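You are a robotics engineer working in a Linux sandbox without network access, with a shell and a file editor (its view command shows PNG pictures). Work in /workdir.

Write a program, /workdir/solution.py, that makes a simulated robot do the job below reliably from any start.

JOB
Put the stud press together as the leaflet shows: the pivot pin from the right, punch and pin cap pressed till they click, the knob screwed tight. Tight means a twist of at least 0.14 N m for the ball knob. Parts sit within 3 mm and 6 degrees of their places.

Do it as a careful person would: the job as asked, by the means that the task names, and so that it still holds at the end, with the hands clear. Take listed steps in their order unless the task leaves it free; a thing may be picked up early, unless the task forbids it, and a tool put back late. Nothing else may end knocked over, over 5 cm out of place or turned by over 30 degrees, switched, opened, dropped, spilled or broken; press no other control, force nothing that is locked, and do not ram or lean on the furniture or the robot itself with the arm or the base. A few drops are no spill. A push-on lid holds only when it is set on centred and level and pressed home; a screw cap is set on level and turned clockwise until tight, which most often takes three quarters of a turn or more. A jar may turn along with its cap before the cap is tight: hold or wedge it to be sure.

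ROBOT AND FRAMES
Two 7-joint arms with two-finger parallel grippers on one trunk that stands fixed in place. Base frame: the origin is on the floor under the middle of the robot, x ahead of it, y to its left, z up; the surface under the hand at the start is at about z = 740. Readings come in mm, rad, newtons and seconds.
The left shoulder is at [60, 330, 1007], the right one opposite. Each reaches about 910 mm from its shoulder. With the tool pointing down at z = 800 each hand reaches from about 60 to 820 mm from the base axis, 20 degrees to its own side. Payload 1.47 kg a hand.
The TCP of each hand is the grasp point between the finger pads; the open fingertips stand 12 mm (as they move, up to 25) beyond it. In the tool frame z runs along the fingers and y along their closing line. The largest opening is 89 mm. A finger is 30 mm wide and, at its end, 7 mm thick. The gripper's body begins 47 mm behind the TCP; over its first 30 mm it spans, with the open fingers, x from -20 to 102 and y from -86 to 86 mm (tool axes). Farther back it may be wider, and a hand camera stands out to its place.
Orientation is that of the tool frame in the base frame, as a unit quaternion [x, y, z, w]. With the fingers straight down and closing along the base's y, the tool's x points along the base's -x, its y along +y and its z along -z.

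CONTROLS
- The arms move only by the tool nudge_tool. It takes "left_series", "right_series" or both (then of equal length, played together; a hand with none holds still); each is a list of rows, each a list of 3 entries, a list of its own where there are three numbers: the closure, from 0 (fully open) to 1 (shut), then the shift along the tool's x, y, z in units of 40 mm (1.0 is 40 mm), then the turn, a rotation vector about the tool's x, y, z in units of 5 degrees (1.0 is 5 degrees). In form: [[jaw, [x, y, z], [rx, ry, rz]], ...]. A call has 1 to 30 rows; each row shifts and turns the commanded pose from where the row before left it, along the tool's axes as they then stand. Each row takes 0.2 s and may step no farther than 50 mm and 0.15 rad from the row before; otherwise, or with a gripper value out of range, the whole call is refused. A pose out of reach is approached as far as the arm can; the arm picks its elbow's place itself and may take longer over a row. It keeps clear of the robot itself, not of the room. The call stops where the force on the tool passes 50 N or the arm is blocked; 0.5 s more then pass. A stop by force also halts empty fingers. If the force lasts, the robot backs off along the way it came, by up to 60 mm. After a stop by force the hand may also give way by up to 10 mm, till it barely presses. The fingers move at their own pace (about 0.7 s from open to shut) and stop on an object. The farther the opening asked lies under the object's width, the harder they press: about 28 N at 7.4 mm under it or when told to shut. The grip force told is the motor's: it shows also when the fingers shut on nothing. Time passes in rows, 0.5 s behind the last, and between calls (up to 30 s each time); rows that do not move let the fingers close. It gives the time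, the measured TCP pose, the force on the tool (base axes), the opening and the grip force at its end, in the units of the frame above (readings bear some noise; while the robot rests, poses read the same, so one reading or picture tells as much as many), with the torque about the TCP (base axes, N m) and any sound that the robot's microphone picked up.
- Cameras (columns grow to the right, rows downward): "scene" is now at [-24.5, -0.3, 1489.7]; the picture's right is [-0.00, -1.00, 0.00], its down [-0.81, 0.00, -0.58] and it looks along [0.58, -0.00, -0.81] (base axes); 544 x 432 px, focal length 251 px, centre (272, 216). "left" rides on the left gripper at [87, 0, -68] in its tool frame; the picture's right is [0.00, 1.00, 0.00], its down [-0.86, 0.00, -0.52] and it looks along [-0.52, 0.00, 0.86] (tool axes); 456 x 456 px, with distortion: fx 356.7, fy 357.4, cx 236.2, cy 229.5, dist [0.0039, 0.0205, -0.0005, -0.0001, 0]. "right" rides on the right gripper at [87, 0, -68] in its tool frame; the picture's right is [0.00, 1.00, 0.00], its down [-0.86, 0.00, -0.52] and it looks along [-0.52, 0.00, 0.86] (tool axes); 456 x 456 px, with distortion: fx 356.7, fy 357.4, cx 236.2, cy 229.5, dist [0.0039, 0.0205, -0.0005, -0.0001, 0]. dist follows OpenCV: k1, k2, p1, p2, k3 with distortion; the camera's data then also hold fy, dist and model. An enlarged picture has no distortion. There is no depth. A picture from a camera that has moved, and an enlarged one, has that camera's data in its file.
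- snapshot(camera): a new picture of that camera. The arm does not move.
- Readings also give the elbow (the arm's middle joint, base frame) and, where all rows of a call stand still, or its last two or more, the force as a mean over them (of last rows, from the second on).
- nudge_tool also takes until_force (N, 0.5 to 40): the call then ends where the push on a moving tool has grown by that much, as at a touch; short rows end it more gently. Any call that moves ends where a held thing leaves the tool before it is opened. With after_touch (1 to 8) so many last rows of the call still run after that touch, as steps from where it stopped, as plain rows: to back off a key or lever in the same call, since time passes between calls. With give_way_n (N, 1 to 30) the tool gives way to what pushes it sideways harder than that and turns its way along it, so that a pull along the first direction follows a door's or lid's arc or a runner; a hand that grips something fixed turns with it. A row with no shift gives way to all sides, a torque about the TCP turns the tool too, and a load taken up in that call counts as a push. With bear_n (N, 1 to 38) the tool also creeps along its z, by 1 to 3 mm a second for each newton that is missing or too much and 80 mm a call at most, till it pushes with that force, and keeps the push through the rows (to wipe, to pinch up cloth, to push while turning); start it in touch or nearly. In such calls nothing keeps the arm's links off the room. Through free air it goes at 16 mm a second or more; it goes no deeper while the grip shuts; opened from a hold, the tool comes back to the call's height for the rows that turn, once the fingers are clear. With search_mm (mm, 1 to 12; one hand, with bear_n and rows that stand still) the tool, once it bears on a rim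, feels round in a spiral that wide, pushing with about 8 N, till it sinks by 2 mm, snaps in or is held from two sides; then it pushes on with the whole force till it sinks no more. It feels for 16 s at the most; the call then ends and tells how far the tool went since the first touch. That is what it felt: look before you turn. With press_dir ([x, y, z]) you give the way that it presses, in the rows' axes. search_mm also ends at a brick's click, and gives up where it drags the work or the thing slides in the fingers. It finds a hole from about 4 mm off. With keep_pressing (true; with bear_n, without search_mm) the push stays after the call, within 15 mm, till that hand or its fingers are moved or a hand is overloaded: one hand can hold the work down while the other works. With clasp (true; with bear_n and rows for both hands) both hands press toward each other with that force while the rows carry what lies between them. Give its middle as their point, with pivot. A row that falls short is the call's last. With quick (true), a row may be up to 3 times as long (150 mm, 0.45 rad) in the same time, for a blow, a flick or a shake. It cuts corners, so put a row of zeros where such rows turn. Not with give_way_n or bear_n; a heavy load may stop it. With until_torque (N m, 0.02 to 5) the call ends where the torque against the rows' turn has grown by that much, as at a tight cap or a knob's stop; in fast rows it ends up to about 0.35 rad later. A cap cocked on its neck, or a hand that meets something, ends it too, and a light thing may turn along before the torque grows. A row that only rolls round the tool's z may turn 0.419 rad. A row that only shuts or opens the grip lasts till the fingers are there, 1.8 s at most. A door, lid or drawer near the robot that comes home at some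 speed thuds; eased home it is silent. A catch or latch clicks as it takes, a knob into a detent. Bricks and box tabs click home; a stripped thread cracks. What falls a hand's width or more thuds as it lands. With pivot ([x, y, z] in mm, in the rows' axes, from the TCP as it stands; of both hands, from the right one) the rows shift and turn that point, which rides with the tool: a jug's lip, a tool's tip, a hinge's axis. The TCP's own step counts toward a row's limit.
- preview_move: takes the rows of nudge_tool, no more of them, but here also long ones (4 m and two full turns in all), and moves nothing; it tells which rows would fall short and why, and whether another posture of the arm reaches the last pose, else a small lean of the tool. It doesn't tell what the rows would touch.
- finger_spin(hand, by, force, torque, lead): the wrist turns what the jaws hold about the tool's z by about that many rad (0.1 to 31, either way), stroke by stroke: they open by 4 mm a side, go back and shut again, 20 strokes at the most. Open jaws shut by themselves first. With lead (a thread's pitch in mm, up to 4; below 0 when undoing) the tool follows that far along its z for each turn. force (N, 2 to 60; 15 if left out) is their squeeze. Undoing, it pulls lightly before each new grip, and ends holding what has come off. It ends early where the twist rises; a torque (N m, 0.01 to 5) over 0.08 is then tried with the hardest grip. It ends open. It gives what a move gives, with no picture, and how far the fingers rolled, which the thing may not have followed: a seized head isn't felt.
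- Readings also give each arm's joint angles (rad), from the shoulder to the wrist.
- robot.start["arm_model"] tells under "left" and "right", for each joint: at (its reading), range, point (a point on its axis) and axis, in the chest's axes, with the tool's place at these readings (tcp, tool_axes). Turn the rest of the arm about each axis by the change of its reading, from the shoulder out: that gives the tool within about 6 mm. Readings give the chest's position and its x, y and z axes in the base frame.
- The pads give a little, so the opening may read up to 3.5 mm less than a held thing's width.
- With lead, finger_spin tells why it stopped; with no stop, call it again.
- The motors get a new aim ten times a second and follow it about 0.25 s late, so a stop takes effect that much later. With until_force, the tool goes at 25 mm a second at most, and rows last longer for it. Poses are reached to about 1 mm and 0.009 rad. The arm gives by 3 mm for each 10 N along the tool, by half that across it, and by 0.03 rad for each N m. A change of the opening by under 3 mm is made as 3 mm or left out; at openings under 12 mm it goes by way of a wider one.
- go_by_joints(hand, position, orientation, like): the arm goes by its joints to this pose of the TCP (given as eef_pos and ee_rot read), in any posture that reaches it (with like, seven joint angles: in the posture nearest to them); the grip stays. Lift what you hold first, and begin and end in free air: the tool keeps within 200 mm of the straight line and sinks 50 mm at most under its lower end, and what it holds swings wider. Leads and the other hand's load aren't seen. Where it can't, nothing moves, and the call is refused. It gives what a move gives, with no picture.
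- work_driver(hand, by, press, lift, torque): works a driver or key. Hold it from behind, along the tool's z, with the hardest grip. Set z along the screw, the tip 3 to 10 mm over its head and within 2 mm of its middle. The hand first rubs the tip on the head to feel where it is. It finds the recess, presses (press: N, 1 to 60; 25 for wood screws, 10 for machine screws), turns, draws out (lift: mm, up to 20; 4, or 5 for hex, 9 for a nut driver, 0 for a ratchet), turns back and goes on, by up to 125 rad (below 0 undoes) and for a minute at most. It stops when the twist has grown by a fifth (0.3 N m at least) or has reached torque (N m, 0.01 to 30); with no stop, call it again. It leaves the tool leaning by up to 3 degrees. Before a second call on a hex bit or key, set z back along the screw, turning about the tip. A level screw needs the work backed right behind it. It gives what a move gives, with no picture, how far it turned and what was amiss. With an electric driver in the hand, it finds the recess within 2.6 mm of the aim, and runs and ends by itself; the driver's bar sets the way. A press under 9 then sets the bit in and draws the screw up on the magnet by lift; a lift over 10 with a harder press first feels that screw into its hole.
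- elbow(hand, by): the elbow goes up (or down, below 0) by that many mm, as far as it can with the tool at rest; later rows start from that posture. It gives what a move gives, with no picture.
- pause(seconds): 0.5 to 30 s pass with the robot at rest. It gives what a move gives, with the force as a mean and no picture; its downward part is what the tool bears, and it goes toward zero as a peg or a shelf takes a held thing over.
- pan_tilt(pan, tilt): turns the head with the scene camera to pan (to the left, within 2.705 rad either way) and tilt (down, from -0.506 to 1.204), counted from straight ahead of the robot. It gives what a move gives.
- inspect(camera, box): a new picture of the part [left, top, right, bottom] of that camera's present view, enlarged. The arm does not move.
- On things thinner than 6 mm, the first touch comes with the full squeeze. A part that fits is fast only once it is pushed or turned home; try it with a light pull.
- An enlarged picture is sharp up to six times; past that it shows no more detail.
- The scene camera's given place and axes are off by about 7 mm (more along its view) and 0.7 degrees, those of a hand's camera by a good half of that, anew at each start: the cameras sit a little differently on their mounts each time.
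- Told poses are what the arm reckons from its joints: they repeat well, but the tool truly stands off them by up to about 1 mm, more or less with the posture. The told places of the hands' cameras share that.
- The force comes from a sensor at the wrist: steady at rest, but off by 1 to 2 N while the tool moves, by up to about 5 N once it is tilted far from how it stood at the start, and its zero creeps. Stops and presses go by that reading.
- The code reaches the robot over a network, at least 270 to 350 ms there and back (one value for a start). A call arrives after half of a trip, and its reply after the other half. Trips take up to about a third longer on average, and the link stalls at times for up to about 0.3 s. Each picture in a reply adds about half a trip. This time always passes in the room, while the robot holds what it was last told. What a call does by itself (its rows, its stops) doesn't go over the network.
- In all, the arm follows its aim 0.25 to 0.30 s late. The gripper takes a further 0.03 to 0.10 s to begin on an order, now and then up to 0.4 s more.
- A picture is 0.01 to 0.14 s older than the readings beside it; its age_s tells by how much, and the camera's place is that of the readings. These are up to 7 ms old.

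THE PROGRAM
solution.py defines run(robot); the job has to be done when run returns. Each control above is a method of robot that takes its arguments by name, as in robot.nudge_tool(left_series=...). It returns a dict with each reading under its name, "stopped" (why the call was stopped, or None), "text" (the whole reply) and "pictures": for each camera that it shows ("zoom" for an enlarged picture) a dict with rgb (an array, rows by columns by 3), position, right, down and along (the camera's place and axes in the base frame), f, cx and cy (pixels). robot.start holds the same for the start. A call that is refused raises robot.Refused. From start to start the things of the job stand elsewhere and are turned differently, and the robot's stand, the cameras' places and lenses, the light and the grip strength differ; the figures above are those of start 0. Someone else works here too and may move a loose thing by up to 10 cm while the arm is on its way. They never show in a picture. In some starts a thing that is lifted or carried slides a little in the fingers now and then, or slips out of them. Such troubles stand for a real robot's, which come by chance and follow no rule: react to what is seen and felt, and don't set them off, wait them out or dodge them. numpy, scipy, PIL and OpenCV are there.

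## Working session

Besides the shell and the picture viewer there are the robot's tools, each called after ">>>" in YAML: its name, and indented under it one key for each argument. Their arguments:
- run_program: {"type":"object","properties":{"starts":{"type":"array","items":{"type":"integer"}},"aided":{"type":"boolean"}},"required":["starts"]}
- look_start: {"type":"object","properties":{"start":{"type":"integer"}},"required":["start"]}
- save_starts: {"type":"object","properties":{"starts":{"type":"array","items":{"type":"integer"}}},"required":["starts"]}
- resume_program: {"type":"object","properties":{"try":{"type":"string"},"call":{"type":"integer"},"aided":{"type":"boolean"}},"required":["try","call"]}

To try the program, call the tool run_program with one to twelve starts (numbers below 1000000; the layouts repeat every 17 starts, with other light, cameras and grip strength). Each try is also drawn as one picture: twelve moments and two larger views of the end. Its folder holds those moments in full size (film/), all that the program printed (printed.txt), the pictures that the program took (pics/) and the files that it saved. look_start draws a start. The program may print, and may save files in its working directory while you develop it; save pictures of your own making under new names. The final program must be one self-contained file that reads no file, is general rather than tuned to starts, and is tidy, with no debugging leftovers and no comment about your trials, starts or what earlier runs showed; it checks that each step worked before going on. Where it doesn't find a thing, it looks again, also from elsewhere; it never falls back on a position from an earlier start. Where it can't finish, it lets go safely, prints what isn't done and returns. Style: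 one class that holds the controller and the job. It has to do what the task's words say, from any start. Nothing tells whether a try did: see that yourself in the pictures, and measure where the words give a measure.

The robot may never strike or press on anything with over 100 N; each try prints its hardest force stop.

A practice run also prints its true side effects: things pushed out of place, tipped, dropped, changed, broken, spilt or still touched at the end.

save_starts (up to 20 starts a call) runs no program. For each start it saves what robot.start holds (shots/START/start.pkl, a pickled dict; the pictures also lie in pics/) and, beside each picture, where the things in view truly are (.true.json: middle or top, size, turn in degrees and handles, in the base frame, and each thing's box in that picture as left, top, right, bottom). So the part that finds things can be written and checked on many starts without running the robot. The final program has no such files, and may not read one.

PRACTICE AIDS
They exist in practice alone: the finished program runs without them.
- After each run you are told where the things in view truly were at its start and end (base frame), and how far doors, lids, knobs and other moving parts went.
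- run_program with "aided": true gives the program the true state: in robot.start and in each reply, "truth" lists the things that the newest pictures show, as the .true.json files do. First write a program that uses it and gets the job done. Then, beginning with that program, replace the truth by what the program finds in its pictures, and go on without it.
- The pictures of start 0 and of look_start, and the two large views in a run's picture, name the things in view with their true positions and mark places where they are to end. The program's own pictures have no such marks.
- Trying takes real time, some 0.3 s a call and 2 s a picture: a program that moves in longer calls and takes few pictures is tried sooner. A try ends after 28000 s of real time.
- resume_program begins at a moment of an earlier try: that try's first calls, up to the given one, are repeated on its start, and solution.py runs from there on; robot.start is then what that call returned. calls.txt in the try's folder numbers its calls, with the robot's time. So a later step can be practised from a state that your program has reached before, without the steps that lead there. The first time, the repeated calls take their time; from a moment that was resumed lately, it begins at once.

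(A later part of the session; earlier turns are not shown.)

```bash
cd /workdir && cat src/b_arm.py
```

```text
Plan = collections.namedtuple('Plan', 'cost path posture')


class StudPress:
    """The controller of the two arms and the assembly job."""

    def __init__(self, robot):
        self.robot = robot
        self.read = dict(robot.start)
        self.hands = ('left', 'right')
        self.rng = np.random.default_rng(1)
        self.jaw = dict.fromkeys(self.hands, 0.0)
        self.aim = {}       # the commanded tool poses in the base frame, where they are known
        self.plain = {camera: picture(camera, data) for camera, data in robot.start['pictures'].items()}
        self.station = dict.fromkeys(self.plain, pose((0, 0, 749)))  # as each arm or camera reckons it
        self.mount = dict.fromkeys(self.plain, np.eye(4))            # each camera's offset from its told place
        self.white = {}     # what each camera makes of neutral grey
        self.sightings = {camera: [] for camera in self.mount}
        self.parts = {}     # the poses of the parts that no hand holds
        self.held = {}      # hand: (part, its pose in the tool frame)
        self.leaflet = []
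        self.views = []     # pictures in which the loose parts still lie as they do now
        self.templates = {}
        self.clicks = 0
        self.done = []

    # ------------------------------------------------------------ readings

    def call(self, control, **arguments):
        reply = getattr(self.robot, control)(**arguments)
        self.read.update(reply)
        self.clicks += 'snap' in reply['text'] or 'click' in reply['text']
        return reply

    def other(self, hand):
        return 'left' if hand == 'right' else 'right'

    def joints(self, hand):
        return np.array(self.read[hand + '_joint angles'], float)

    def width(self, hand):
        return float(self.read[hand + '_grip_width'])

    def force(self, hand):
        return np.array(self.read[hand + '_ft_force']) @ self.station[hand][:3, :3]

    def tool(self, hand):
        told = np.eye(4)
        told[:3, :3] = Rotation.from_quat(self.read[hand + '_ee_rot']).as_matrix()
        told[:3, 3] = self.read[hand + '_eef_pos']
        return inv(self.station[hand]) @ told

    # ------------------------------------------------------------ kinematics

    def forward(self, hand, postures):
        """The tool's pose, and a point and the axis of each joint, for each posture."""
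        model = self.robot.start['arm_model'][hand]
        chest = np.eye(4)
        chest[:3, :3], chest[:3, 3] = np.transpose(self.robot.start['chest axes']), self.robot.start['chest position']
        link = np.tile(inv(self.station[hand]) @ chest, (len(postures), 1, 1))
        points, axes = [], []
        for turn, point, axis in zip((postures - model['at']).T, np.array(model['point']), unit(model['axis'])):
            points.append(link[:, :3, :3] @ point + link[:, :3, 3])
            axes.append(link[:, :3, :3] @ axis)
            cross, turn = np.cross(np.eye(3), axis), turn[:, None, None]
            joint = np.tile(np.eye(4), (len(postures), 1, 1))
            joint[:, :3, :3] += np.sin(turn) * cross + (1 - np.cos(turn)) * (cross @ cross)
            joint[:, :3, 3] = point - joint[:, :3, :3] @ point
            link = link @ joint
        tool = np.eye(4)
        tool[:3, :3], tool[:3, 3] = np.transpose(model['tool_axes']), model['tcp']
        return link @ tool, np.stack(points, 1), np.stack(axes, 1)

    def limits(self, hand):
        """Joint ranges that leave room for short straight moves and keep the arm off itself."""
        low, high = np.transpose(self.robot.start['arm_model'][hand]['range'])
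        return low + [0.3, 0.3, 0.3, 0.4, 0.3, 0.35, 0.3], high - [0.3, 0.3, 0.3, 0.3, 0.3, 0.55, 0.3]

    def inverse(self, hand, targets, postures, rounds=30):
        """Postures near the given ones for these tool poses, and how freely each moves (0: missed)."""
        low, high = self.limits(hand)
        for _ in range(rounds):
            tools, points, axes = self.forward(hand, postures)
            turn = Rotation.from_matrix(targets[..., :3, :3] @ tools[:, :3, :3].transpose(0, 2, 1)).as_rotvec()
            error = np.c_[(targets[..., :3, 3] - tools[:, :3, 3]) / 300, turn]
            jacobian = np.concatenate([np.cross(axes, tools[:, None, :3, 3] - points) / 300, axes], 2)
            square = jacobian.transpose(0, 2, 1) @ jacobian
            step = (jacobian @ np.linalg.solve(square + 1e-3 * np.eye(6), error[..., None]))[..., 0]
            step *= np.minimum(1, 0.6 / np.maximum(abs(step).max(1, keepdims=True), 1e-9))
            postures = np.clip(postures + step, low, high)
        return postures, np.sqrt(abs(np.linalg.eigvalsh(square)[:, 0])) * (norm(error, axis=1) < 4e-3)

    # ------------------------------------------------------------ clearances

    def links(self, hand, postures):
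        """Balls that cover the arm from the shoulder to the flange, and the tool's pose."""
        tools, points, axes = self.forward(hand, postures)
        shoulder, upper, elbow, wrist, flange = (points[:, i] for i in (1, 2, 3, 5, 6))
        forearm = axes[:, 4] * ((wrist - elbow) * axes[:, 4]).sum(1, keepdims=True)
        back = tools[:, :3, 2]
        balls = [shoulder + (upper - shoulder) * s for s in (0.55, 0.8, 1)] + [elbow]
        balls += [wrist - forearm * s for s in (0.9, 0.75, 0.6, 0.45, 0.3, 0.15, 0)]
        balls += [wrist + axes[:, 5] * 30, wrist - axes[:, 5] * 30, flange - back * 90, flange - back * 45]
        return np.stack(balls, 1), np.array([70.0] * 4 + [55] * 7 + [50, 50, 52, 46]), tools

    def body(self, hand, posture=None):
        """An arm with its hand, as solids: as it stands, or in the given posture."""
        balls, radii, tools = self.links(hand, (self.joints(hand) if posture is None else posture)[None])
        tool = self.tool(hand) if posture is None else tools[0]
        out = [('ball', pose(at), np.full(3, radius)) for at, radius in zip(balls[0], radii)]
        return out + solids(sum(gripper(self.width(hand)), []), tool)

    def holder(self, name):
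        return next((hand for hand in self.held if self.held[hand][0] == name), None)

    def place(self, name):
        """A part's pose, wherever it is."""
        hand = self.holder(name)
        return self.tool(hand) @ self.held[hand][1] if hand else self.parts[name]

    def put(self, name, at):
        """Notes a part's pose, wherever it is."""
        hand = self.holder(name)
        if hand:
            self.held[hand] = name, inv(self.tool(hand)) @ at
        else:
            self.parts[name] = at

    def fixtures(self, without=()):
        """The press, the board and the parts on them, as solids."""
        out = solids(FRAME + BOARD + CASTING + RING)
        for name, at in self.parts.items():
            if name not in without:
                out += solids(SHAPES[name], at)
        return out

    def room(self, hand, without=(), alone=False):
        """All that this hand has to keep off."""
        trunk = [lathe([(700, 70), (1010, 70)], pose((60, y, 0))) for y in (-330, 330)]
        trunk += [lathe([(700, 50), (1550, 50)], pose((-40, 0, 0))), box((-200, 150), (-450, 450), (600, 760))]
        out = self.fixtures(without) + solids(BENCH + NEIGHBOURS + self.leaflet) + solids(trunk, inv(self.station[hand]))
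        if len(self.parts) + len(self.held) < len(SHAPES):
            out += solids([box((-250, 300), (-300, 320), (TABLE, 100))])
        if not alone:
            out += self.body(self.other(hand))
            name = self.held.get(self.other(hand), [None])[0]
            if name and name not in without:
                out += solids(SHAPES[name], self.place(name))
        return out

    def hand_gap(self, tools, width, things, step=9):
        """The hand's clearance at each tool pose; all but the pads count as 3 mm bigger."""
        pads, rest = gripper(width)
        pads, rest = skin(solids(pads), step * 0.7), np.vstack([skin(solids(rest[:5]), step * 2.2),
                                                               skin(solids(rest[5:]), step * 1.3)])
        return np.minimum(distance(carry(tools, pads), things, 40).min(1),
                          distance(carry(tools, rest), things, 43).min(1) - 3)

    def arm_gap(self, hand, postures, things):
        balls, radii, _ = self.links(hand, postures)
        return (distance(balls, things, 130) - radii).min(1)

    def travel_gap(self, hand, postures, things):
        """The least clearance of the arm, the hand and its load in each posture."""
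        tools = self.forward(hand, postures)[0]
        gap = np.minimum(self.arm_gap(hand, postures, things), self.hand_gap(tools, self.width(hand), things, 15))
        if hand in self.held:
            name, grip = self.held[hand]
            gap = np.minimum(gap, distance(carry(tools, skin(solids(SHAPES[name], grip), 10)), things, 40).min(1))
        return gap

    # ------------------------------------------------------------ planning

    def postures(self, hand, paths, things, seeds=20):
        """For each path of tool poses the best posture at its start and a cost (inf: none will do)."""
        paths = np.array(paths)
        now = self.joints(hand)
        low, high = self.limits(hand)
        starts = np.array([0.6, -0.1, -0.3, 1.9, 0, 1.2, 0]) + self.rng.uniform(-1, 1, (seeds, 7)) * [
            1.4, 0.8, 1.3, 0.4, 2.4, 0.8, 2.6]
        starts[0] = now
        which = np.repeat(np.arange(len(paths)), seeds)
        found, cost, first = np.tile(starts, (len(paths), 1)), np.zeros(len(which)), None
        for k in range(paths.shape[1]):
            before = found
            found, ease = self.inverse(hand, paths[which, k], before, 10 if k else 30)
            gap = self.arm_gap(hand, found, things)
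            spare = np.minimum(found - low, high - found)
            cost += (np.maximum(0.35 - spare, 0).sum(1) * 3 + np.maximum(0.22 - ease, 0) * 12
                     + np.maximum(40 - gap, 0) / 30) / paths.shape[1]
            if k == 0:
                first = found
                across = self.forward(hand, found)[1][:, 5, 1] * -SIDE[hand]
                cost += norm(found - now, axis=1) * 0.12 + np.maximum(abs(found[:, 2]) - 1.4, 0) + np.maximum(across, 0) / 200
            good = (ease > 0.07) & (gap > 8) & ((abs(found - before).max(1) < 0.8) | (k == 0))
            found, cost, first, which = found[good], cost[good], first[good], which[good]
            if not len(which):
                break
        best = [(np.inf, None)] * len(paths)
        for i in np.argsort(-cost):
            best[which[i]] = cost[i], first[i]
        return best

    def route(self, hand, goal):
        """Postures that lead to the goal posture through free air, joined by straight joint moves."""
        things, start = self.room(hand), self.joints(hand)
        ends = np.array([start, goal])
        end_gaps, end_tools = self.travel_gap(hand, ends, things), self.forward(hand, ends)[0]

        def advance(a, b):
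            """The last free posture on the way from a to b."""
            way = np.linspace(a, b, int(norm(b - a) / 0.05) + 3)
            need = np.minimum(22, (end_gaps - 1.5 + 25 * norm(way[:, None] - ends, axis=2)).min(1))
            for k in range(1, len(way), 12):
                tight = np.flatnonzero(self.travel_gap(hand, way[k:k + 12], things) < need[k:k + 12])
                if len(tight):
                    return way[max(k + tight[0] - 3, 0)]
            return b

        def grow(tree, toward):
            branch = min(tree, key=lambda branch: norm((branch[-1] - toward) * [2, 2, 1.5, 1.5, 1, 1, 0.5]))
            reached = advance(branch[-1], toward)
            if reached is toward or norm(reached - branch[-1]) > 0.1:
                tree.append(branch + [reached])
            return reached is toward

        if advance(start, goal) is goal:
            return [goal]
        trees = [[[start]], [[goal]]]
        shifts = [(UP * up - tool[:3, 2] * back, tool) for up, back in ((0, 90), (70, 0), (120, 120), (160, 0), (260, 0))
                  for tool in end_tools]
        for k in range(900):
            tree = trees[k % 2]
            if k < len(shifts):
                toward = self.inverse(hand, pose(shifts[k][0]) @ shifts[k][1], ends[k % 2][None], 12)[0][0]
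            else:
                near = tree[self.rng.integers(len(tree))][-1] if k % 3 else start + (goal - start) * self.rng.random()
                toward = np.clip(near + self.rng.normal(0, 0.55, 7), *self.limits(hand))
            size = len(tree)
            grow(tree, toward)
            if len(tree) > size and grow(trees[1 - k % 2], tree[-1][-1]):
                rest, way = trees[0][-1] + trees[1][-1][-2::-1], [start]
                while len(rest) > 1:
                    skip = next((i for i in range(len(rest) - 1, 1, -1) if advance(rest[0], rest[i]) is rest[i]), 1)
                    rest = rest[skip:]
                    way.append(rest[0])
                return way[1:]
        raise RuntimeError(f'no free way for the {hand} arm')

    # ------------------------------------------------------------ moving

    def swing(self, hand, posture, target=None, splits=3):
        """One straight joint move; a long or refused one is halved."""
        start = self.joints(hand)
        if abs(posture - start).max() < 1.5:
            told = self.station[hand] @ (self.forward(hand, posture[None])[0][0] if target is None else target)
            try:
                reply = self.call('go_by_joints', hand=hand, position=told[:3, 3].tolist(), like=posture.tolist(),
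                                  orientation=Rotation.from_matrix(told[:3, :3]).as_quat().tolist())
            except self.robot.Refused:
                splits -= 1
                if splits <= 0:
                    raise RuntimeError(f'the {hand} arm refuses its way')
            else:
                self.aim[hand] = None if reply['stopped'] else told
                self.check_hold(hand)
                if reply['stopped']:
                    raise RuntimeError(f"the {hand} arm was stopped: {reply['stopped']}")
                return
        self.swing(hand, (start + posture) / 2, None, splits)
        self.swing(hand, posture, target, splits)

    def travel(self, hand, target, posture=None):
        """Takes the tool through free air to a pose."""
        if posture is None:
            posture = self.postures(hand, [[target]], self.room(hand), 60)[0][1]
            if posture is None:
                raise RuntimeError(f'a pose is out of reach of the {hand} arm')
        way = self.route(hand, posture)
        for via in way[:-1]:
            self.swing(hand, via)
        self.swing(hand, posture, target)

    def nudge(self, hand, rows, **options):
        reply = self.call('nudge_tool', **{hand + '_series': rows}, **options)
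        if reply['stopped'] or 'bear_n' in options or 'give_way_n' in options:
            self.aim[hand] = None
        self.check_hold(hand)
        return reply

    def slide(self, hand, target, step=20, **options):
        """Moves the tool straight to a pose; tells whether it got there unstopped."""
        start = self.tool(hand) if self.aim.get(hand) is None else inv(self.station[hand]) @ self.aim[hand]
        move = inv(start) @ target
        turn = Rotation.from_matrix(move[:3, :3]).as_rotvec(degrees=True)
        count = min(30, int(max(norm(move[:3, 3]) / step, norm(turn) / 5)) + 1)
        rows = [[self.jaw[hand], (move[:3, 3] @ pose(turn=turn * i / count)[:3, :3] / count / 40).tolist(),
                 (turn / count / 5).tolist()] for i in range(count)]
        self.aim[hand] = self.station[hand] @ target
        return not self.nudge(hand, rows, **options)['stopped']

    def stay(self, hand, count=1, **options):
        """Rows that don't move."""
        return self.nudge(hand, [[self.jaw[hand], [0, 0, 0], [0, 0, 0]]] * count, **options)

    def check_hold(self, hand):
        if hand in self.held and self.width(hand) < 3:
            raise RuntimeError(f'the {self.held.pop(hand)[0]} slipped out')

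    def open_to(self, hand, width):
        self.jaw[hand] = float(np.clip(1 - width / 89, 0, 1))
        return self.stay(hand)

    def park(self, hand):
        """Takes a hand out of the other one's way."""
        target = inv(self.station[hand]) @ pose((340, SIDE[hand] * 420, 1120), (0, 180, 0))
        if norm(self.tool(hand)[:3, 3] - target[:3, 3]) > 20:
            self.travel(hand, target)
```

```bash
cd /workdir && cat src/c_eye.py
```

```text
    # ------------------------------------------------------------ seeing

    def eye(self, view):
        """The pose of the camera that took a picture."""
        return inv(self.station[view.camera]) @ view.told @ self.mount[view.camera]

    def look(self, camera, point=None, radius=None, tiles=1):
        """An undistorted picture, enlarged round a point if one is given, put together from tiles."""
        plain = self.plain[camera]
        middle = half = plain.size / 2
        if point is not None:
            eye = self.eye(plain) if camera == 'scene' else self.tool(camera) @ CAMERA @ self.mount[camera]
            ahead = carry(inv(eye), np.array(point, float))
            half = np.clip(plain.f * radius / max(ahead[2], 1) * half / half.min(), half / 6, half)
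            middle = np.clip(project(plain, ahead), half, plain.size - half)
        whole, side = None, 2 * half / (0.95 * tiles + 0.05)
        for corner in itertools.product(range(tiles), repeat=2):
            corner = middle - half + 0.95 * side * corner
            corners = np.round([corner, corner + side]).astype(int).ravel().tolist()
            tile = self.call('inspect', camera=camera, box=corners)['pictures']['zoom']
            if whole is None:
                size = (np.array(tile['rgb'].shape[:2]) * (0.95 * tiles + 0.05)).astype(int) - 8 * (tiles - 1)
                whole = dict(tile, rgb=np.full((*size, 3), np.nan, np.float32))
            scale = whole['f'] / tile['f']
            shift = [whole[key] - 0.5 - scale * (tile[key] - 0.5) for key in ('cx', 'cy')]
            laid = cv2.warpAffine(np.float32(tile['rgb']) + 1, np.c_[np.eye(2) * scale, shift], size[::-1],
                                  flags=cv2.INTER_NEAREST if tiles == 1 else cv2.INTER_LINEAR, borderValue=(np.nan,) * 3)
            ratio = whole['rgb'] / laid
            gain = np.nanmedian(ratio, (0, 1)) if np.isfinite(ratio).any() else 1
            whole['rgb'] = np.where(np.isnan(whole['rgb']), laid * gain, whole['rgb'])
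        whole['rgb'] = np.nan_to_num(whole['rgb'], nan=np.nanmedian(whole['rgb']))
        return picture(camera, whole, sum((moved(self.body(hand), self.station[hand]) for hand in self.hands), []))

    def screens(self, view, name):
        """All that may hide a thing in a picture."""
        arms = [thing for thing in view.arms if distance(view.told[None, :3, 3], [thing])[0] > 12]
        arms = moved(arms, inv(self.station[view.camera]))
        if name in SHAPES:
            return arms + self.fixtures([name]) + solids(self.leaflet[:1])
        return arms + [solid for part, at in self.parts.items() for solid in solids(SHAPES[part], at)]

    def template(self, name, direction, count):
        """About count points, with tangents, of a thing's outline as seen from a direction."""
        key = name, *direction, count
        if key not in self.templates:
            points, tangents = outline(LOOKS[name][0], MIDDLES[name] + unit(direction) * 700, 1.5)
            if name == 'ram' and direction[0] > 1:  # the polished shaft shows a streak along its axis
                streak = np.array([(9, 0, z) for z in range(4, 84, 3)])
                points, tangents = np.vstack([points, streak]), np.vstack([tangents, 0 * streak + UP])
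            flat = points - np.outer(points @ unit(direction), unit(direction))
            apart = np.sort(np.unique(np.round(flat / 2.5), axis=0, return_index=True)[1])
            chosen = apart[np.linspace(0, len(apart) - 1, count).astype(int)]
            self.templates[key] = points[chosen].astype(np.float32), tangents[chosen].astype(np.float32)
        return self.templates[key]

    def depth_map(self, view, name):
        """How far each pixel may look for a thing: up to other things, and not at all on their edges."""
        if name not in view.maps:
            rays = np.mgrid[2:view.size[1]:4, 2:view.size[0]:4][::-1].transpose(1, 2, 0)
            rays = np.dstack([(rays - view.centre) / view.f, np.ones(rays.shape[:2])])
            eye = self.eye(view)
            things = moved(self.screens(view, name), inv(eye))
            depth = 2000 * (1 - cover(2000 * rays.reshape(-1, 3), np.zeros(3), things).reshape(rays.shape[:2]))
            depth[[0, -1]] = depth[:, [0, -1]] = -100
            depth = cv2.resize(depth.astype(np.float32) + 4, view.size, interpolation=cv2.INTER_NEAREST)
            if name in SHAPES:
                known = sum((moved(SHAPES[part], at) for part, at in self.parts.items() if part != name), LOOKS['press'][0])
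                points = carry(inv(eye), outline(known, eye[:3, 3], 1.5)[0])
                points = points[sample(view, depth, project(view, points)) > points[:, 2] - 4]
                for pixel, away in zip(project(view, points), points[:, 2]):
                    cv2.circle(depth, np.round(pixel).astype(int), int(1.5 + 1.5 * view.f / max(away, 60)), -100, -1)
            view.maps[name] = depth
        return view.maps[name]

    def match(self, name, poses, view, blur, count=60):
        """A picture's evidence for a thing at each pose: below 0 where it should show there and doesn't."""
        _, colour, marks, _ = LOOKS[name]
        depth, poses = self.depth_map(view, name), (inv(self.eye(view)) @ poses).astype(np.float32)
        marks = carry(poses, np.array(marks, np.float32))
        middles, pixels = marks.mean(1), project(view, marks)
        seen = sample(view, depth, pixels) > marks[..., 2]
        score = -0.15 * seen.mean(1)
        white = self.white.get(view.camera, np.full(3, np.median(view.rgb)))
        hue = ((sample(view, tint_map(view, colour, white), pixels) * seen).sum(1) + 0.01) / (seen.sum(1) + 0.02)
        shown = np.flatnonzero(inside(view, project(view, middles), -60) & (middles[:, 2] > 30) & (hue > 0.1))
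        poses, middles, hue = poses[shown], middles[shown], np.minimum(0.2 + 1.3 * hue[shown, None], 1)
        toward = -unit(np.einsum('nij,ni->nj', poses[:, :3, :3], middles))
        if name in ROUND:
            poses = poses @ pose(turn=np.degrees(np.arctan2(toward[:, 1:2], toward[:, :1])) * UP).astype(np.float32)
            toward = np.c_[norm(toward[:, :2], axis=1), 0 * shown, toward[:, 2]]
        groups = np.round(toward * 6).astype(int)
        codes = (groups + 6) @ [1, 13, 169]
        for code in np.unique(codes):
            chosen = np.flatnonzero(codes == code)
            points, tangents = self.template(name, groups[chosen[0]], count)
            points, tangents = carry(poses[chosen], points), tangents @ poses[chosen, :3, :3].transpose(0, 2, 1)
            x, y = (tangents[..., i] * points[..., 2] - points[..., i] * tangents[..., 2] for i in (0, 1))
            pixels = project(view, points)
            edges = sample(view, edge_map(view, blur * view.f / np.median(middles[chosen, 2])), pixels)
            agreed = (edges[..., 0] * (x * x - y * y) + edges[..., 1] * 2 * x * y) / (x * x + y * y + 1e-3)
            seen = sample(view, depth, pixels) > points[..., 2]
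            score[shown[chosen]] = ((agreed * hue[chosen] - 0.15) * seen).mean(1)
        return score

    def narrow(self, name, poses, views, stages, axes=np.eye(3), doubt=None):
        """Jitters and selects poses in stages of (blur, kept, shift, turn); the best one and its evidence."""
        for blur, kept, shift, turn in stages:
            poses = np.repeat(poses, max(1, 1500 // len(poses)), axis=0)
            jitter = self.rng.normal(size=(2, len(poses), 3)) * self.rng.uniform(0, 1.3, (len(poses), 1))
            middles = carry(poses, MIDDLES[name][None])[:, 0]
            poses = pose(middles + (jitter[0] * shift) @ axes.T, (jitter[1] * turn) @ axes.T) @ pose(-middles) @ poses
            scores = np.array([self.match(name, poses, view, blur) for view in views]).T
            best = np.argsort((doubt(poses) if doubt else 0) - scores.sum(1))[:kept]
            poses, scores = poses[best], scores[best]
        return poses[0], scores[0]

    def fit(self, name, views, model, leeway, start=0.0, reaches=(5, 3, 2, 2)):
        """Parameters, expected within leeway of 0, that lay the shapes' edges on those of the pictures.

        model(parameters, k) is the shapes' pose in the frame of camera k.  Also tells the share of
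        the visible edges that was found in each picture.
        """
        shapes, leeway = LOOKS[name][0], np.array(leeway, float)
        found = 0 * leeway + start
        screens = [moved(self.screens(view, name), inv(self.eye(view))) for view in views]
        for reach in reaches:
            slopes, offsets, weights, owners = [], [], [], []
            for k, view in enumerate(views):
                at = model(found, k)
                step = 5 * norm(carry(at, shapes[0][1][:3, 3])) / view.f
                points, tangents = outline(shapes, inv(at)[:3, 3], step)
                ahead = carry(at, points)
                seen = inside(view, project(view, ahead), 4) & (ahead[:, 2] > 30) & (cover(ahead, np.zeros(3), screens[k], 1.5) == 0)
                if not seen.any():
                    continue
                points, pixels = points[seen], project(view, ahead[seen])
                normals = unit(project(view, carry(at, points + 0.1 * tangents[seen])) - pixels)[:, ::-1] * [1, -1]
                offset, clear = nearest_edges(view, pixels, normals, reach)
                slope = np.array([((project(view, carry(model(found + 0.01 * nudge, k), points)) - pixels)
                                   * normals).sum(1) / 0.01 for nudge in np.eye(len(found))]).T
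                for values, new in zip((slopes, offsets, weights, owners),
                                       (slope, offset + slope @ found, clear, np.full(len(clear), k))):
                    values.append(new)
            if not slopes:
                return found, np.zeros(len(views))
            slopes, offsets, weights, owners = map(np.concatenate, (slopes, offsets, weights, owners))
            for scale in (reach / 2, reach / 3, reach / 3):
                weighted = slopes.T * weights / (1 + ((offsets - slopes @ found) / scale) ** 2) * 0.3
                found = np.linalg.solve(weighted @ slopes + np.diag(leeway ** -2), weighted @ offsets)
        good = (abs(offsets - slopes @ found) < 1.2) & (weights > 0.15)
        return found, np.bincount(owners, good, len(views)) / np.maximum(np.bincount(owners, None, len(views)), 20)

    def ground(self, points):
        """The height of what lies under some points."""
        height = np.full(len(points), TABLE)
        for _, at, half in solids(BOARD + CASTING[:2]):
            over = (abs(points[:, :2] - at[:2, 3]) < half[:2]).all(1)
            height[over] = np.maximum(height[over], at[2, 3] + half[2])
        return height

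    def resting(self, name, spots, yaws, heights=None):
        """The poses in which a thing may rest with its middle over some spots."""
        shapes, _, marks, tilts = LOOKS[name]
        out = []
        for tilt in tilts:
            for yaw in yaws[:1] if name in ROUND and tilt % 180 == 0 else yaws:
                at = pose(turn=(0, 0, yaw)) @ pose(turn=(tilt, 0, 0)) @ pose(-np.mean(marks, 0))
                points = skin(solids(shapes, at), 6)
                foot = points[points[:, 2] < points[:, 2].min() + 1].mean(0)
                floor = self.ground(spots + foot[:2]) - points[:, 2].min() if heights is None else heights
                out.append(pose(np.c_[spots, floor + 0 * spots[:, 0]]) @ at)
        return np.concatenate(out)

    def search(self, name, views, poses, blur=4.0, rivals=12):
        """The best of many poses, bettered, and each picture's evidence for it."""
        scores = sum(self.match(name, poses, view, blur, 36) for view in views)
        poses, found = poses[np.argsort(-scores)[:20000]], []
        length = np.ptp(skin(solids(LOOKS[name][0]), 30), axis=0).max()
        spin = 50 * blur / length
        stages = [(blur * size, kept, np.array([1, 1, 0.4]) * blur * size, np.array([1.2, 1.2, 2]) * spin * size)
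                  for size, kept in ((0.75, 60), (0.5, 25), (0.35, 10), (0.25, 1))]
        while len(poses) and len(found) < rivals:
            middles = carry(poses, MIDDLES[name][None])[:, 0]
            axes = poses[:, :3, 2:3] if name in ROUND else poses[:, :3, :3]
            alike = (norm(middles - middles[0], axis=1) < 15 + length / 4) & ((axes * axes[0]).sum(1).min(1) > 0.8)
            found.append(self.narrow(name, poses[alike][:60], views, stages))
            poses = poses[~alike]
        return max(found, key=lambda pair: pair[1].sum())

    def refine(self, name, at, views, shift, turn, axes=np.eye(3), rough=None):
        """A pose bettered by the pictures' edges, within so many mm and degrees along the given axes."""
        eyes, middle = [inv(self.eye(view)) for view in views], carry(at, MIDDLES[name])
        start = np.eye(4) if rough is None else pose(-middle) @ rough @ inv(at) @ pose(middle)
        start = np.r_[start[:3, 3] @ axes, Rotation.from_matrix(start[:3, :3]).as_rotvec(degrees=True) @ axes]

        def changed(by):
            return pose(middle + axes @ by[:3], axes @ by[3:6]) @ pose(-middle) @ at

        def model(by, k):  # each view has a depth of its own, so that a part's apparent size doesn't place it
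            return pose(unit(carry(eyes[k], middle)) * by[6 + k]) @ eyes[k] @ changed(by)

        depths = np.full(len(views), 5.0 if name in SHAPES else 0.01)
        found, shares = self.fit(name, views, model, np.r_[shift, turn, depths], np.r_[start, 0 * depths])
        return changed(found), shares

    def anchored(self, view):
        """The view, with its camera's place put right by the edges of the press in it."""
        at, shares = self.refine('press', np.eye(4), [view], [0.7] * 3, [0.12] * 3)
        if shares[0] > 0.5:
            view.told = self.station[view.camera] @ inv(at) @ inv(self.station[view.camera]) @ view.told
        return view

    def measure(self, name, cameras, shift=(3, 3, 3), turn=(3, 3, 3), focus=None):
        """Betters a part's pose from close pictures and tells their evidence for it.

        The part may be off by about shift and turn: along the tool's axes if a hand holds it.
        """
        at, holder = self.place(name), self.holder(name)
        point, radius = focus or (MIDDLES[name], {'lever': 105, 'ram': 70}.get(name, 42))
        views = [self.look(camera, carry(at, np.array(point)), radius) for camera in cameras]
        if distance(carry(at, np.array([point])), solids(FRAME))[0] < 60:
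            views = [self.anchored(view) for view in views]
        axes = self.tool(holder)[:3, :3] if holder else np.eye(3)
        stages = [(blur, kept, np.multiply(shift, size), np.multiply(turn, size))
                  for blur, kept, size in ((2.5, 40, 1), (1.2, 15, 0.4), (0.6, 1, 0.15))]

        def doubt(poses):
            off = (carry(poses, MIDDLES[name][None])[:, 0] - carry(at, MIDDLES[name])) @ axes / shift
            tipped = np.degrees(np.cross(at[:3, 2], poses[:, :3, 2])) @ axes / turn
            return 0.02 * (off ** 2 + tipped ** 2).sum(1)

        rough, evidence = self.narrow(name, at[None], views, stages, axes, doubt)
        rough = realigned(at, rough) if name in ROUND else rough
        fine, shares = self.refine(name, at, views, shift, turn, axes, rough)
        self.note(name, views, at, rough, fine, evidence, shares)
        if evidence.max() > 0.1:
            self.put(name, realigned(at, fine) if name in ROUND else fine)
        return evidence

    def watch(self, hand, points, across=None, keep_off=(), name=None):
        """Takes a hand to where its camera sees some points, if possible square to another line of sight."""
        points, things = np.array(points, float), self.room(hand) + list(keep_off)
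        screens = self.room(hand, [name])
        tools, costs = [], []
        for azimuth, height, away in itertools.product(np.radians(range(0, 360, 30)), (0.15, 0.6, 1.5, 6), (190, 260)):
            toward = -unit([np.cos(azimuth), np.sin(azimuth), height])
            eye = pointing(points.mean(0) - toward * away, toward, UP)
            cost = 8 * (cover(points, eye[:3, 3], screens) > 0).mean() + away / 150
            cost += 0 if across is None else 4 * (toward @ unit(across)) ** 2
            tools += [eye @ pose(turn=(0, 0, roll)) @ inv(CAMERA) for roll in range(0, 360, 90)]
            costs += [cost] * 4
        costs += np.maximum(35 - self.hand_gap(np.array(tools), self.width(hand), things, 15), 0) * 0.3
        plan = self.best(hand, np.array(tools)[:, None], things, [self.width(hand)], costs, 60)
        if plan.path is None:
            raise RuntimeError(f'the {hand} camera finds no place to look from')
        self.travel(hand, plan.path[0], plan.posture)

    def calibrate(self, view, doubt):
        """Measures the press in one more picture and adjusts that camera's mount and station to all of them."""
        camera = view.camera
        at, _ = self.narrow('press', np.eye(4)[None], [view], [
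            (doubt * size, kept, doubt * size, doubt * size / 8) for size, kept in ((1, 60), (0.5, 20), (0.25, 5), (0.1, 1))])
        before = self.station[camera]
        self.station[camera] = before @ at
        at, shares = self.refine('press', np.eye(4), [view], [5] * 3, [2] * 3)
        ahead, self.station[camera] = inv(self.eye(view)) @ at, before
        if shares[0] < 0.5:
            return False
        self.sightings[camera].append((view, ahead))
        views, aheads = zip(*self.sightings[camera])
        level = pose(before[:3, 3], UP * np.degrees(np.arctan2(before[1, 0], before[0, 0])))
        leeway = np.array([100] * 3 + [0.1, 0.1, 10] + [4, 4, 6] + [0.5] * 3 + [0.3] * 3 * len(views))
        corners = np.array([[0, -60, 30], [0, 60, 30], [-40, 0, 180], [80, 0, 200], [60, 0, 0]], float)

        def model(by, k):
            return (inv(pose(by[12:].reshape(-1, 3)[k]) @ views[k].told @ pose(by[6:9], by[9:12]))
                    @ level @ pose(by[:3], by[3:6]))

        def misfit(by):
            return np.concatenate([by / leeway] + [(carry(model(by, k), corners) - carry(seen, corners)).ravel() / 2
                                                   for k, seen in enumerate(aheads)])

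        by = least_squares(misfit, 0 * leeway).x
        for _ in range(2):
            self.station[camera], self.mount[camera] = level @ pose(by[:3], by[3:6]), pose(by[6:9], by[9:12])
            by, shares = self.fit('press', views, model, leeway, start=by, reaches=(4, 2))
        self.station[camera], self.mount[camera] = level @ pose(by[:3], by[3:6]), pose(by[6:9], by[9:12])
        wood = np.mgrid[-125:135:8, -235:235:8, 1:2].reshape(3, -1).T
        pixels = project(view, carry(inv(self.eye(view)), wood))
        shown = inside(view, pixels) & (cover(wood, self.eye(view)[:3, 3], self.screens(view, 'knob')) == 0)
        if shown.sum() > 300:
            self.white.setdefault(camera, np.median(sample(view, view.rgb, pixels[shown]), 0) / WOOD)
        return True

    def find_press(self):
        """Finds the press with the head's camera, turning the head if need be, and then the leaflet."""
        spots = np.mgrid[250:800:12, -400:400:12].reshape(2, -1).T
        poses = self.resting('press', spots, np.arange(-32, 33, 4), heights=119)
        for turn in (None, (0.0, 0.95), (0.4, 0.85), (-0.4, 0.85)):
            if turn:
                self.call('pan_tilt', pan=turn[0], tilt=turn[1])
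            self.station['scene'] = self.station['left']
            wide = self.plain['scene'] = self.look('scene')
            at, evidence = self.search('press', [wide], poses, 10, 3)
            self.station['scene'] = self.station['scene'] @ at
            if evidence[0] > 0.15 and self.calibrate(self.look('scene', (0, 0, 0), 330), 5):
                break
        else:
            raise RuntimeError("the press can't be found")
        self.station = dict.fromkeys(self.station, self.station['scene'])
        spots = np.mgrid[200:520:14, -400:480:14].reshape(2, -1).T
        at, evidence = self.search('leaflet', [wide], self.resting('leaflet', spots, np.arange(-40, 41, 4)), 10, 3)
        stand = pose((*at[:2, 3], TABLE), UP * np.degrees(np.arctan2(at[1, 0], at[0, 0])))
        self.leaflet = moved(LEAFLET, stand) if evidence[0] > 0.2 else [box((200, 500), (-200, 500), (TABLE, 270))]

    def outlooks(self, hand):
        """Tool poses from which a hand's camera sees its side of the board; the first two see all of it."""
        side = SIDE[hand]
        return [pointing((-30, side * 150, 340), (-0.25, 0, -1), (-1, 0, 0)),
                pointing((10, side * 150, 340), (0.25, 0, -1), (1, 0, 0)),
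                pointing((-10, side * 70, 290), (0, -side * 0.2, -1), (0, side, 0)),
                pointing((0, side * 150, 225), (0.1, -side, -0.15), UP)]

    def set_up(self):
        """Finds the press, measures it with each camera and takes the first survey pictures."""
        for hand in self.hands:
            self.open_to(hand, 89)
            self.park(hand)
        self.find_press()
        self.parts = dict(SOCKETS)
        self.views = [self.look('scene', (30, 0, 0), 330, 2)]
        for hand in self.hands:
            for k, outlook in enumerate(self.outlooks(hand)):
                self.travel(hand, outlook)
                view = self.look(hand, tiles=2) if k < 2 else self.look(hand, (10, 0, 130), 130)
                self.calibrate(view, 4 if self.sightings[hand] else 12)
                self.views += [view] * (k < 2)
            if len(self.sightings[hand]) < 3:
                raise RuntimeError(f"the {hand} camera can't make out the press")
            self.park(hand)
        for view in self.views:
            view.maps.clear()

    def take_survey(self, shift=0):
        """Fresh pictures of the whole board from the head and from each free hand."""
        free = [hand for hand in self.hands if hand not in self.held]
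        for hand in free:
            self.park(hand)
        self.views.append(self.look('scene', (30 + shift, 0, 0), 330, 2))
        for hand in free:
            for outlook in self.outlooks(hand)[:2]:
                self.travel(hand, pose((shift, 0, abs(shift) / 2)) @ outlook)
                self.views.append(self.look(hand, tiles=2))
            self.park(hand)

    def locate(self, name):
        """Finds a loose part in the survey's pictures; while it is in doubt, looks closer or from elsewhere."""
        spots = np.mgrid[-270:330:6, -300:330:6].reshape(2, -1).T
        spots = spots[distance(np.c_[spots, self.ground(spots) + 12], self.fixtures() + solids(NEIGHBOURS)) > 6]
        poses = np.r_[self.resting(name, spots, np.arange(0, 360, 10)), [SOCKETS.get(name, GOALS[name]), GOALS[name]]]
        free = [hand for hand in self.hands if hand not in self.held]
        shifts, examined = [-120, 120] + [0] * (not self.views), []
        while True:
            at, evidence = self.search(name, self.views, poses) if self.views else (np.eye(4), np.zeros(1))
            self.note(name, self.views, at, at, at, evidence, evidence)
            middle = carry(at, MIDDLES[name])
            if evidence.sum() > 0.7 and (evidence > 0.1).sum() > 1:
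                break
            for view in self.views:
                view.maps.clear()
            again = sum(norm(middle - spot) < 25 for spot in examined)
            if evidence.sum() > 0.2 and again < 2 and len(examined) < 6 and free:
                hand = free[0] if middle[1] > 0 else free[-1]
                points = carry(at, np.array(LOOKS[name][2], float))
                self.watch(hand, points + UP * 3, middle - self.eye(self.views[-1])[:3, 3])
                self.views.append(self.look(hand, middle, 110))
                self.park(hand)
                examined.append(middle)
            elif shifts:
                self.take_survey(shifts.pop())
            else:
                raise RuntimeError(f"the {name} can't be found")
        if name != 'spring':
            at = self.refine(name, at, self.views, [2] * 3, [3] * 3)[0]
        if name in ROUND and abs(at[2, 2]) > (0.9 if name == 'knob' else 0.97):
            for rest in self.resting(name, carry(at, MIDDLES[name])[None, :2], [0]):
                if rest[2, 2] * np.sign(at[2, 2]) > 0.99 and abs(carry(rest, MIDDLES[name])[2] - middle[2]) < 4.5:
                    at = rest
        self.parts[name] = at

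    def survey(self):
        """Locates all parts whose place isn't known."""
        for name in ('lever', 'knob', 'cap', 'die', 'punch', 'ram', 'spring', 'pin'):
            if name not in self.parts and not self.holder(name):
                self.locate(name)
        self.views = []
```

```bash
cd /workdir && cat src/d_job.py
```

```text
    # ------------------------------------------------------------ taking parts

    def best(self, hand, paths, things, widths, extra=0.0, tries=24):
        """Of some paths the one with the most room and the best posture, as a plan."""
        paths = np.array(paths)
        gaps = np.min([self.hand_gap(paths.reshape(-1, 4, 4), width, things) for width in widths], axis=0)
        gaps = gaps.reshape(len(paths), -1)
        costs = np.maximum(10 - gaps, 0).mean(1) * 0.25 + np.where(gaps.min(1) > 0.4, extra, np.inf)
        order = [i for i in np.argsort(costs)[:tries] if np.isfinite(costs[i])]
        plans = [Plan(costs[i] + cost, paths[i], posture)
                 for i, (cost, posture) in zip(order, self.postures(hand, paths[order], things) if order else [])]
        return min([Plan(np.inf, None, None)] + plans, key=lambda plan: plan.cost)

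    def spins(self, name):
        return [pose(turn=(0, 0, turn)) for turn in range(0, 360, 15 if name in ROUND else 360)]

    def plan_pick(self, hand, name, grip, width, at=None, things=None):
        at = self.place(name) if at is None else at
        paths = [[at @ spin @ inv(grip) @ pose((0, 0, -back)) for back in (55, 25, 0)] for spin in self.spins(name)]
        return self.best(hand, paths, things or self.room(hand, [name]), (width + SPARE, width))

    def plan_fit(self, hand, name, grip, width, alone=False):
        """A way to the part's place on which the hand's camera can see it."""
        paths, blind, backs = [], [], (HOVER[name], min(HOVER[name], 0))
        for spin in self.spins(name):
            hover, home = (GOALS[name] @ pose((0, 0, -back)) @ spin @ inv(grip) for back in backs)
            paths.append([hover @ pose((0, 0, -45)), hover, home])
            blind.append(cover(GOALS[name][None, :3, 3] - 5 * GOALS[name][:3, 2], (home @ CAMERA)[:3, 3], solids(FRAME))[0])
        things = self.room(hand, [name] + ['ram'] * (name == 'punch'), alone)
        return self.best(hand, paths, things, (width + 8, width), 2.0 * np.sign(blind))

    def lose(self, name, trouble):
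        self.parts.pop(name, None)
        raise RuntimeError(trouble)

    def pick(self, hand, name, grip, width):
        """Takes a part from where it lies, or from the other hand."""
        giver, plan = self.holder(name), self.plan_pick(hand, name, grip, width)
        if plan.path is None:
            raise RuntimeError(f'the {hand} hand finds no room at the {name}')
        self.open_to(hand, width + SPARE)
        self.travel(hand, plan.path[0], plan.posture)
        before = self.place(name)
        if giver:
            self.measure(name, self.hands, (3, 1, 3), (2, 5, 2))
        elif name not in self.done and self.measure(name, [hand], (3, 3, 0.6), (0.5, 0.5, 4)).max() < 0.1:
            self.lose(name, f'the {name} is no longer where it was')
        target = self.place(name) @ inv(before) @ plan.path[-1]
        self.slide(hand, target @ pose((0, 0, -35)))
        if not self.slide(hand, target, until_force=7):
            self.lose(name, f'the {hand} hand met something on its way to the {name}')
        self.open_to(hand, 0)
        if not -4 < self.width(hand) - width < 2:
            self.lose(name, f'the {hand} hand missed the {name}')
        if giver:
            self.let_go(giver)
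        self.held[hand] = name, grip
        self.parts.pop(name)

    def let_go(self, hand, back=50):
        name, grip = self.held.pop(hand)
        self.parts[name] = self.tool(hand) @ grip
        self.open_to(hand, self.width(hand) + 12)
        self.slide(hand, self.tool(hand) @ pose((0, 0, -back)), 12)

    def pass_over(self, giver, grips):
        """Holds a part out and takes it with the other hand in one of these grips; tells if there was a way."""
        taker, (name, grip) = self.other(giver), self.held[giver]
        offers = [[pose((-30, 0, 290), (-SIDE[giver] * pitch, 0, 0)) @ pose(turn=(0, 180, 0)) @ pose(turn=(0, 0, roll))]
                  for pitch in (90, 50, 10) for roll in range(0, 360, 45)]
        around = self.room(giver, alone=True)
        found = self.postures(giver, offers, around)
        droop = [2 * (name == 'ram') * norm((offer[0] @ grip)[:2, 2]) for offer in offers]
        choices = []
        for i in np.argsort([cost + sag for (cost, _), sag in zip(found, droop)]):
            cost, posture = found[i]
            if np.isfinite(cost) and sum(np.isfinite(choice[0]) for choice in choices) < 6:
                things = around + self.body(giver, posture)
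                choices += [(cost + droop[i] + 0.3 * k
                             + self.plan_pick(taker, name, *new, offers[i][0] @ grip, things).cost, i, k)
                            for k, new in enumerate(grips)]
        cost, i, k = min(choices + [(np.inf, 0, 0)])
        if np.isfinite(cost):
            self.park(taker)
            self.travel(giver, offers[i][0], found[i][1])
            self.pick(taker, name, *grips[k])
        return np.isfinite(cost)

    def fetch(self, name, hands):
        """Gets a part into one of these hands so that it can be fitted; tells the hand."""
        fits = {(hand, k): self.plan_fit(hand, name, *grip, True).cost + 0.3 * k
                for hand in hands for k, grip in enumerate(HEAD_GRIPS[name])}
        fitter, stems = min(fits, key=fits.get)[0], STEM_GRIPS.get(name, [])
        finals = {hand: [grip for k, grip in enumerate(HEAD_GRIPS[name]) if np.isfinite(fits.get((hand, k), np.inf))]
                  for hand in self.hands}
        if not self.holder(name):
            self.survey()
            ways = [(cost, hand, HEAD_GRIPS[name][k]) for (hand, k), cost in fits.items() if np.isfinite(cost)]
            if not self.held:
                ways += [(10, self.other(fitter), grip) for grip in stems]
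                ways += [(20, fitter, grip) for grip in HEAD_GRIPS[name] + stems if stems]
            costs = [cost + self.plan_pick(hand, name, *grip, things=self.room(hand, [name], not self.held)).cost
                     for cost, hand, grip in ways]
            if not np.isfinite(min(costs + [np.inf])):
                raise RuntimeError(f'no hand can take the {name}')
            _, hand, grip = ways[np.argmin(costs)]
            if not self.held:
                self.park(self.other(hand))
            self.pick(hand, name, *grip)
            self.slide(hand, pose(UP * 55) @ self.tool(hand))
        for _ in range(4):
            hand = self.holder(name)
            grip, taker = self.held[hand][1], self.other(hand)
            if any(angle(grip[:3, 2], final[:3, 2]) < 25 and norm(grip[:3, 3] - final[:3, 3]) < 15
                   for final, _ in finals[hand]):
                return hand
            if not (self.pass_over(hand, finals[taker]) or self.pass_over(hand, stems + HEAD_GRIPS[name])):
                break
        raise RuntimeError(f"the {name} can't be gripped the right way")

    # ------------------------------------------------------------ fitting parts

    def tool_for(self, name, back):
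        """The tool's pose that holds a part so many mm before its place."""
        hand, goal = self.holder(name), GOALS[name] @ pose((0, 0, -back))
        return (realigned(self.place(name), goal) if name in ROUND else goal) @ inv(self.held[hand][1])

    def short(self, name):
        """How far a part still is from its place, along the way in."""
        return (GOALS[name][:3, 3] - self.place(name)[:3, 3]) @ GOALS[name][:3, 2]

    def present(self, name, backs=(20, 0), focus=None):
        """Holds a part in line before its place, as the cameras see it from each distance back."""
        hand = self.holder(name)
        helper = self.other(hand)
        if helper not in self.held:
            self.park(helper)
        plan = self.plan_fit(hand, name, self.held[hand][1], self.width(hand))
        if plan.path is None:
            raise RuntimeError(f'no room to fit the {name}')
        self.travel(hand, plan.path[0], plan.posture)
        self.slide(hand, plan.path[1] @ pose((0, 0, -backs[0])))
        if helper not in self.held:
            swept = [solid for tool in plan.path for solid in solids(sum(gripper(self.width(hand) + 12), []), tool)]
            points = carry(np.array([self.place(name), GOALS[name]]), np.array(WATCHED[name], float)).reshape(-1, 3)
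            self.watch(helper, points, points[0] - (self.tool(hand) @ CAMERA)[:3, 3], swept, name)
        for back, size in zip(backs, (1, 0.4)):
            if size < 1:
                self.slide(hand, self.tool_for(name, HOVER[name]) @ pose((0, 0, -back)), 8)
            self.measure(name, self.plain, np.multiply((3, 1, 3), size), np.multiply((1.5, 4, 1.5), size), focus)
        self.slide(hand, self.tool_for(name, HOVER[name]) @ pose((0, 0, -backs[-1])), 8)

    def seat(self, name, force=10):
        """Pushes a part that is in line into its place, feeling for the way in if it sticks."""
        hand, axis = self.holder(name), GOALS[name][:3, 2]
        self.slide(hand, self.tool_for(name, -2.5), 4, until_force=6)
        if self.short(name) > 1.5:
            self.stay(hand, 2, bear_n=force, search_mm=3, press_dir=(axis @ self.tool(hand)[:3, :3]).tolist())
        if self.short(name) > 2.5:
            raise RuntimeError(f"the {name} doesn't go in")

    def check(self, name, focus=None):
        """Makes sure that the cameras see a part in its place."""
        self.parts[name] = GOALS[name]
        if self.measure(name, self.plain, (1.5,) * 3, (2,) * 3, focus).max() < 0.1:
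            self.lose(name, f"the {name} isn't in its place")
        off = inv(GOALS[name]) @ self.parts[name]
        if norm(off[:3, 3]) > 2.7 or angle(off[:3, 2], UP) > 6:
            raise RuntimeError(f"the {name} doesn't sit right")

    def drop_in(self, name):
        """Sets the die, the spring or the ram into its place from above."""
        hand = self.fetch(name, self.hands)
        self.present(name)
        self.seat(name)
        self.let_go(hand)
        self.check(name)

    def press(self, hand, direction, force):
        """Bears on what the hand touches with a force; tells whether something clicked."""
        clicks = self.clicks
        self.stay(hand, 12, bear_n=force, press_dir=(direction @ self.tool(hand)[:3, :3]).tolist())
        return self.clicks > clicks

    def ease(self, hand, free):
        """Backs the tool off till the force on it is what it was in free air."""
        for _ in range(5):
            push = (self.force(hand) - free) @ self.tool(hand)[:3, :3]
            if norm(push) > 3:
                self.nudge(hand, [[self.jaw[hand], (push * [0.15, 0.15, 0.3] / 40).tolist(), [0, 0, 0]]])
                self.aim[hand] = None

    def fit_punch(self):
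        """One hand holds the punch under the lifted ram, and the other presses the ram down on it."""
        hand = self.fetch('punch', self.hands)
        helper = self.other(hand)
        self.present('punch', (30,))
        self.pick(helper, 'ram', *HEAD_GRIPS['ram'][0])
        self.slide(helper, pose(UP * 23) @ self.tool(helper), 8)
        if not self.slide(hand, self.tool_for('punch', HOVER['punch']), 6, until_force=6):
            raise RuntimeError("the punch doesn't pass under the ram")
        self.measure('punch', [hand], (0.3, 0.6, 0.6), (0.5, 0.5, 0.5))
        free = self.force(helper)
        self.slide(helper, pose(UP * -15) @ self.tool(helper), 3, until_force=6)
        self.measure('punch', [hand], (0.3, 0.6, 0.6), (0.5, 0.5, 0.5))
        if not any(self.press(helper, -UP, force) for force in (12, 22, 32)):
            raise RuntimeError("the punch doesn't click")
        self.ease(helper, free)
        self.let_go(hand, 30)
        self.seat('ram')
        self.let_go(helper)
        self.check('punch')

    def fit_lever(self):
        hand = self.fetch('lever', ['left'])
        self.present('lever', focus=((20, 0, 0), 60))
        self.slide(hand, self.tool_for('lever', 0), 4, until_force=4)
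        self.measure('lever', self.plain, (0.5, 0.5, 0.5), (0.5, 1, 0.5), ((20, 0, 0), 60))

    def fit_pin(self):
        hand = self.fetch('pin', ['right'])
        self.present('pin')
        self.seat('pin')
        self.let_go(hand)
        self.let_go('left')
        self.check('pin')
        self.check('lever')

    def recover(self):
        """Backs both hands away from where a step went wrong."""
        for hand in self.hands:
            name = self.held.get(hand, [None])[0]
            if name is None:
                self.open_to(hand, min(self.width(hand) + 12, 89))
                self.slide(hand, self.tool(hand) @ pose((0, 0, -45)), until_force=12)
            elif norm(self.place(name)[:3, 3] - GOALS[name][:3, 3]) < HOVER[name]:
                self.slide(hand, pose(GOALS[name][:3, 2] * (self.short(name) - HOVER[name])) @ self.tool(hand), 8)

    def attempt(self, step, *arguments):
        for _ in range(4):
            try:
                return step(*arguments)
            except RuntimeError as trouble:
                print(f'Trying again: {trouble}.')
                self.recover()
        raise RuntimeError('gave up')
```

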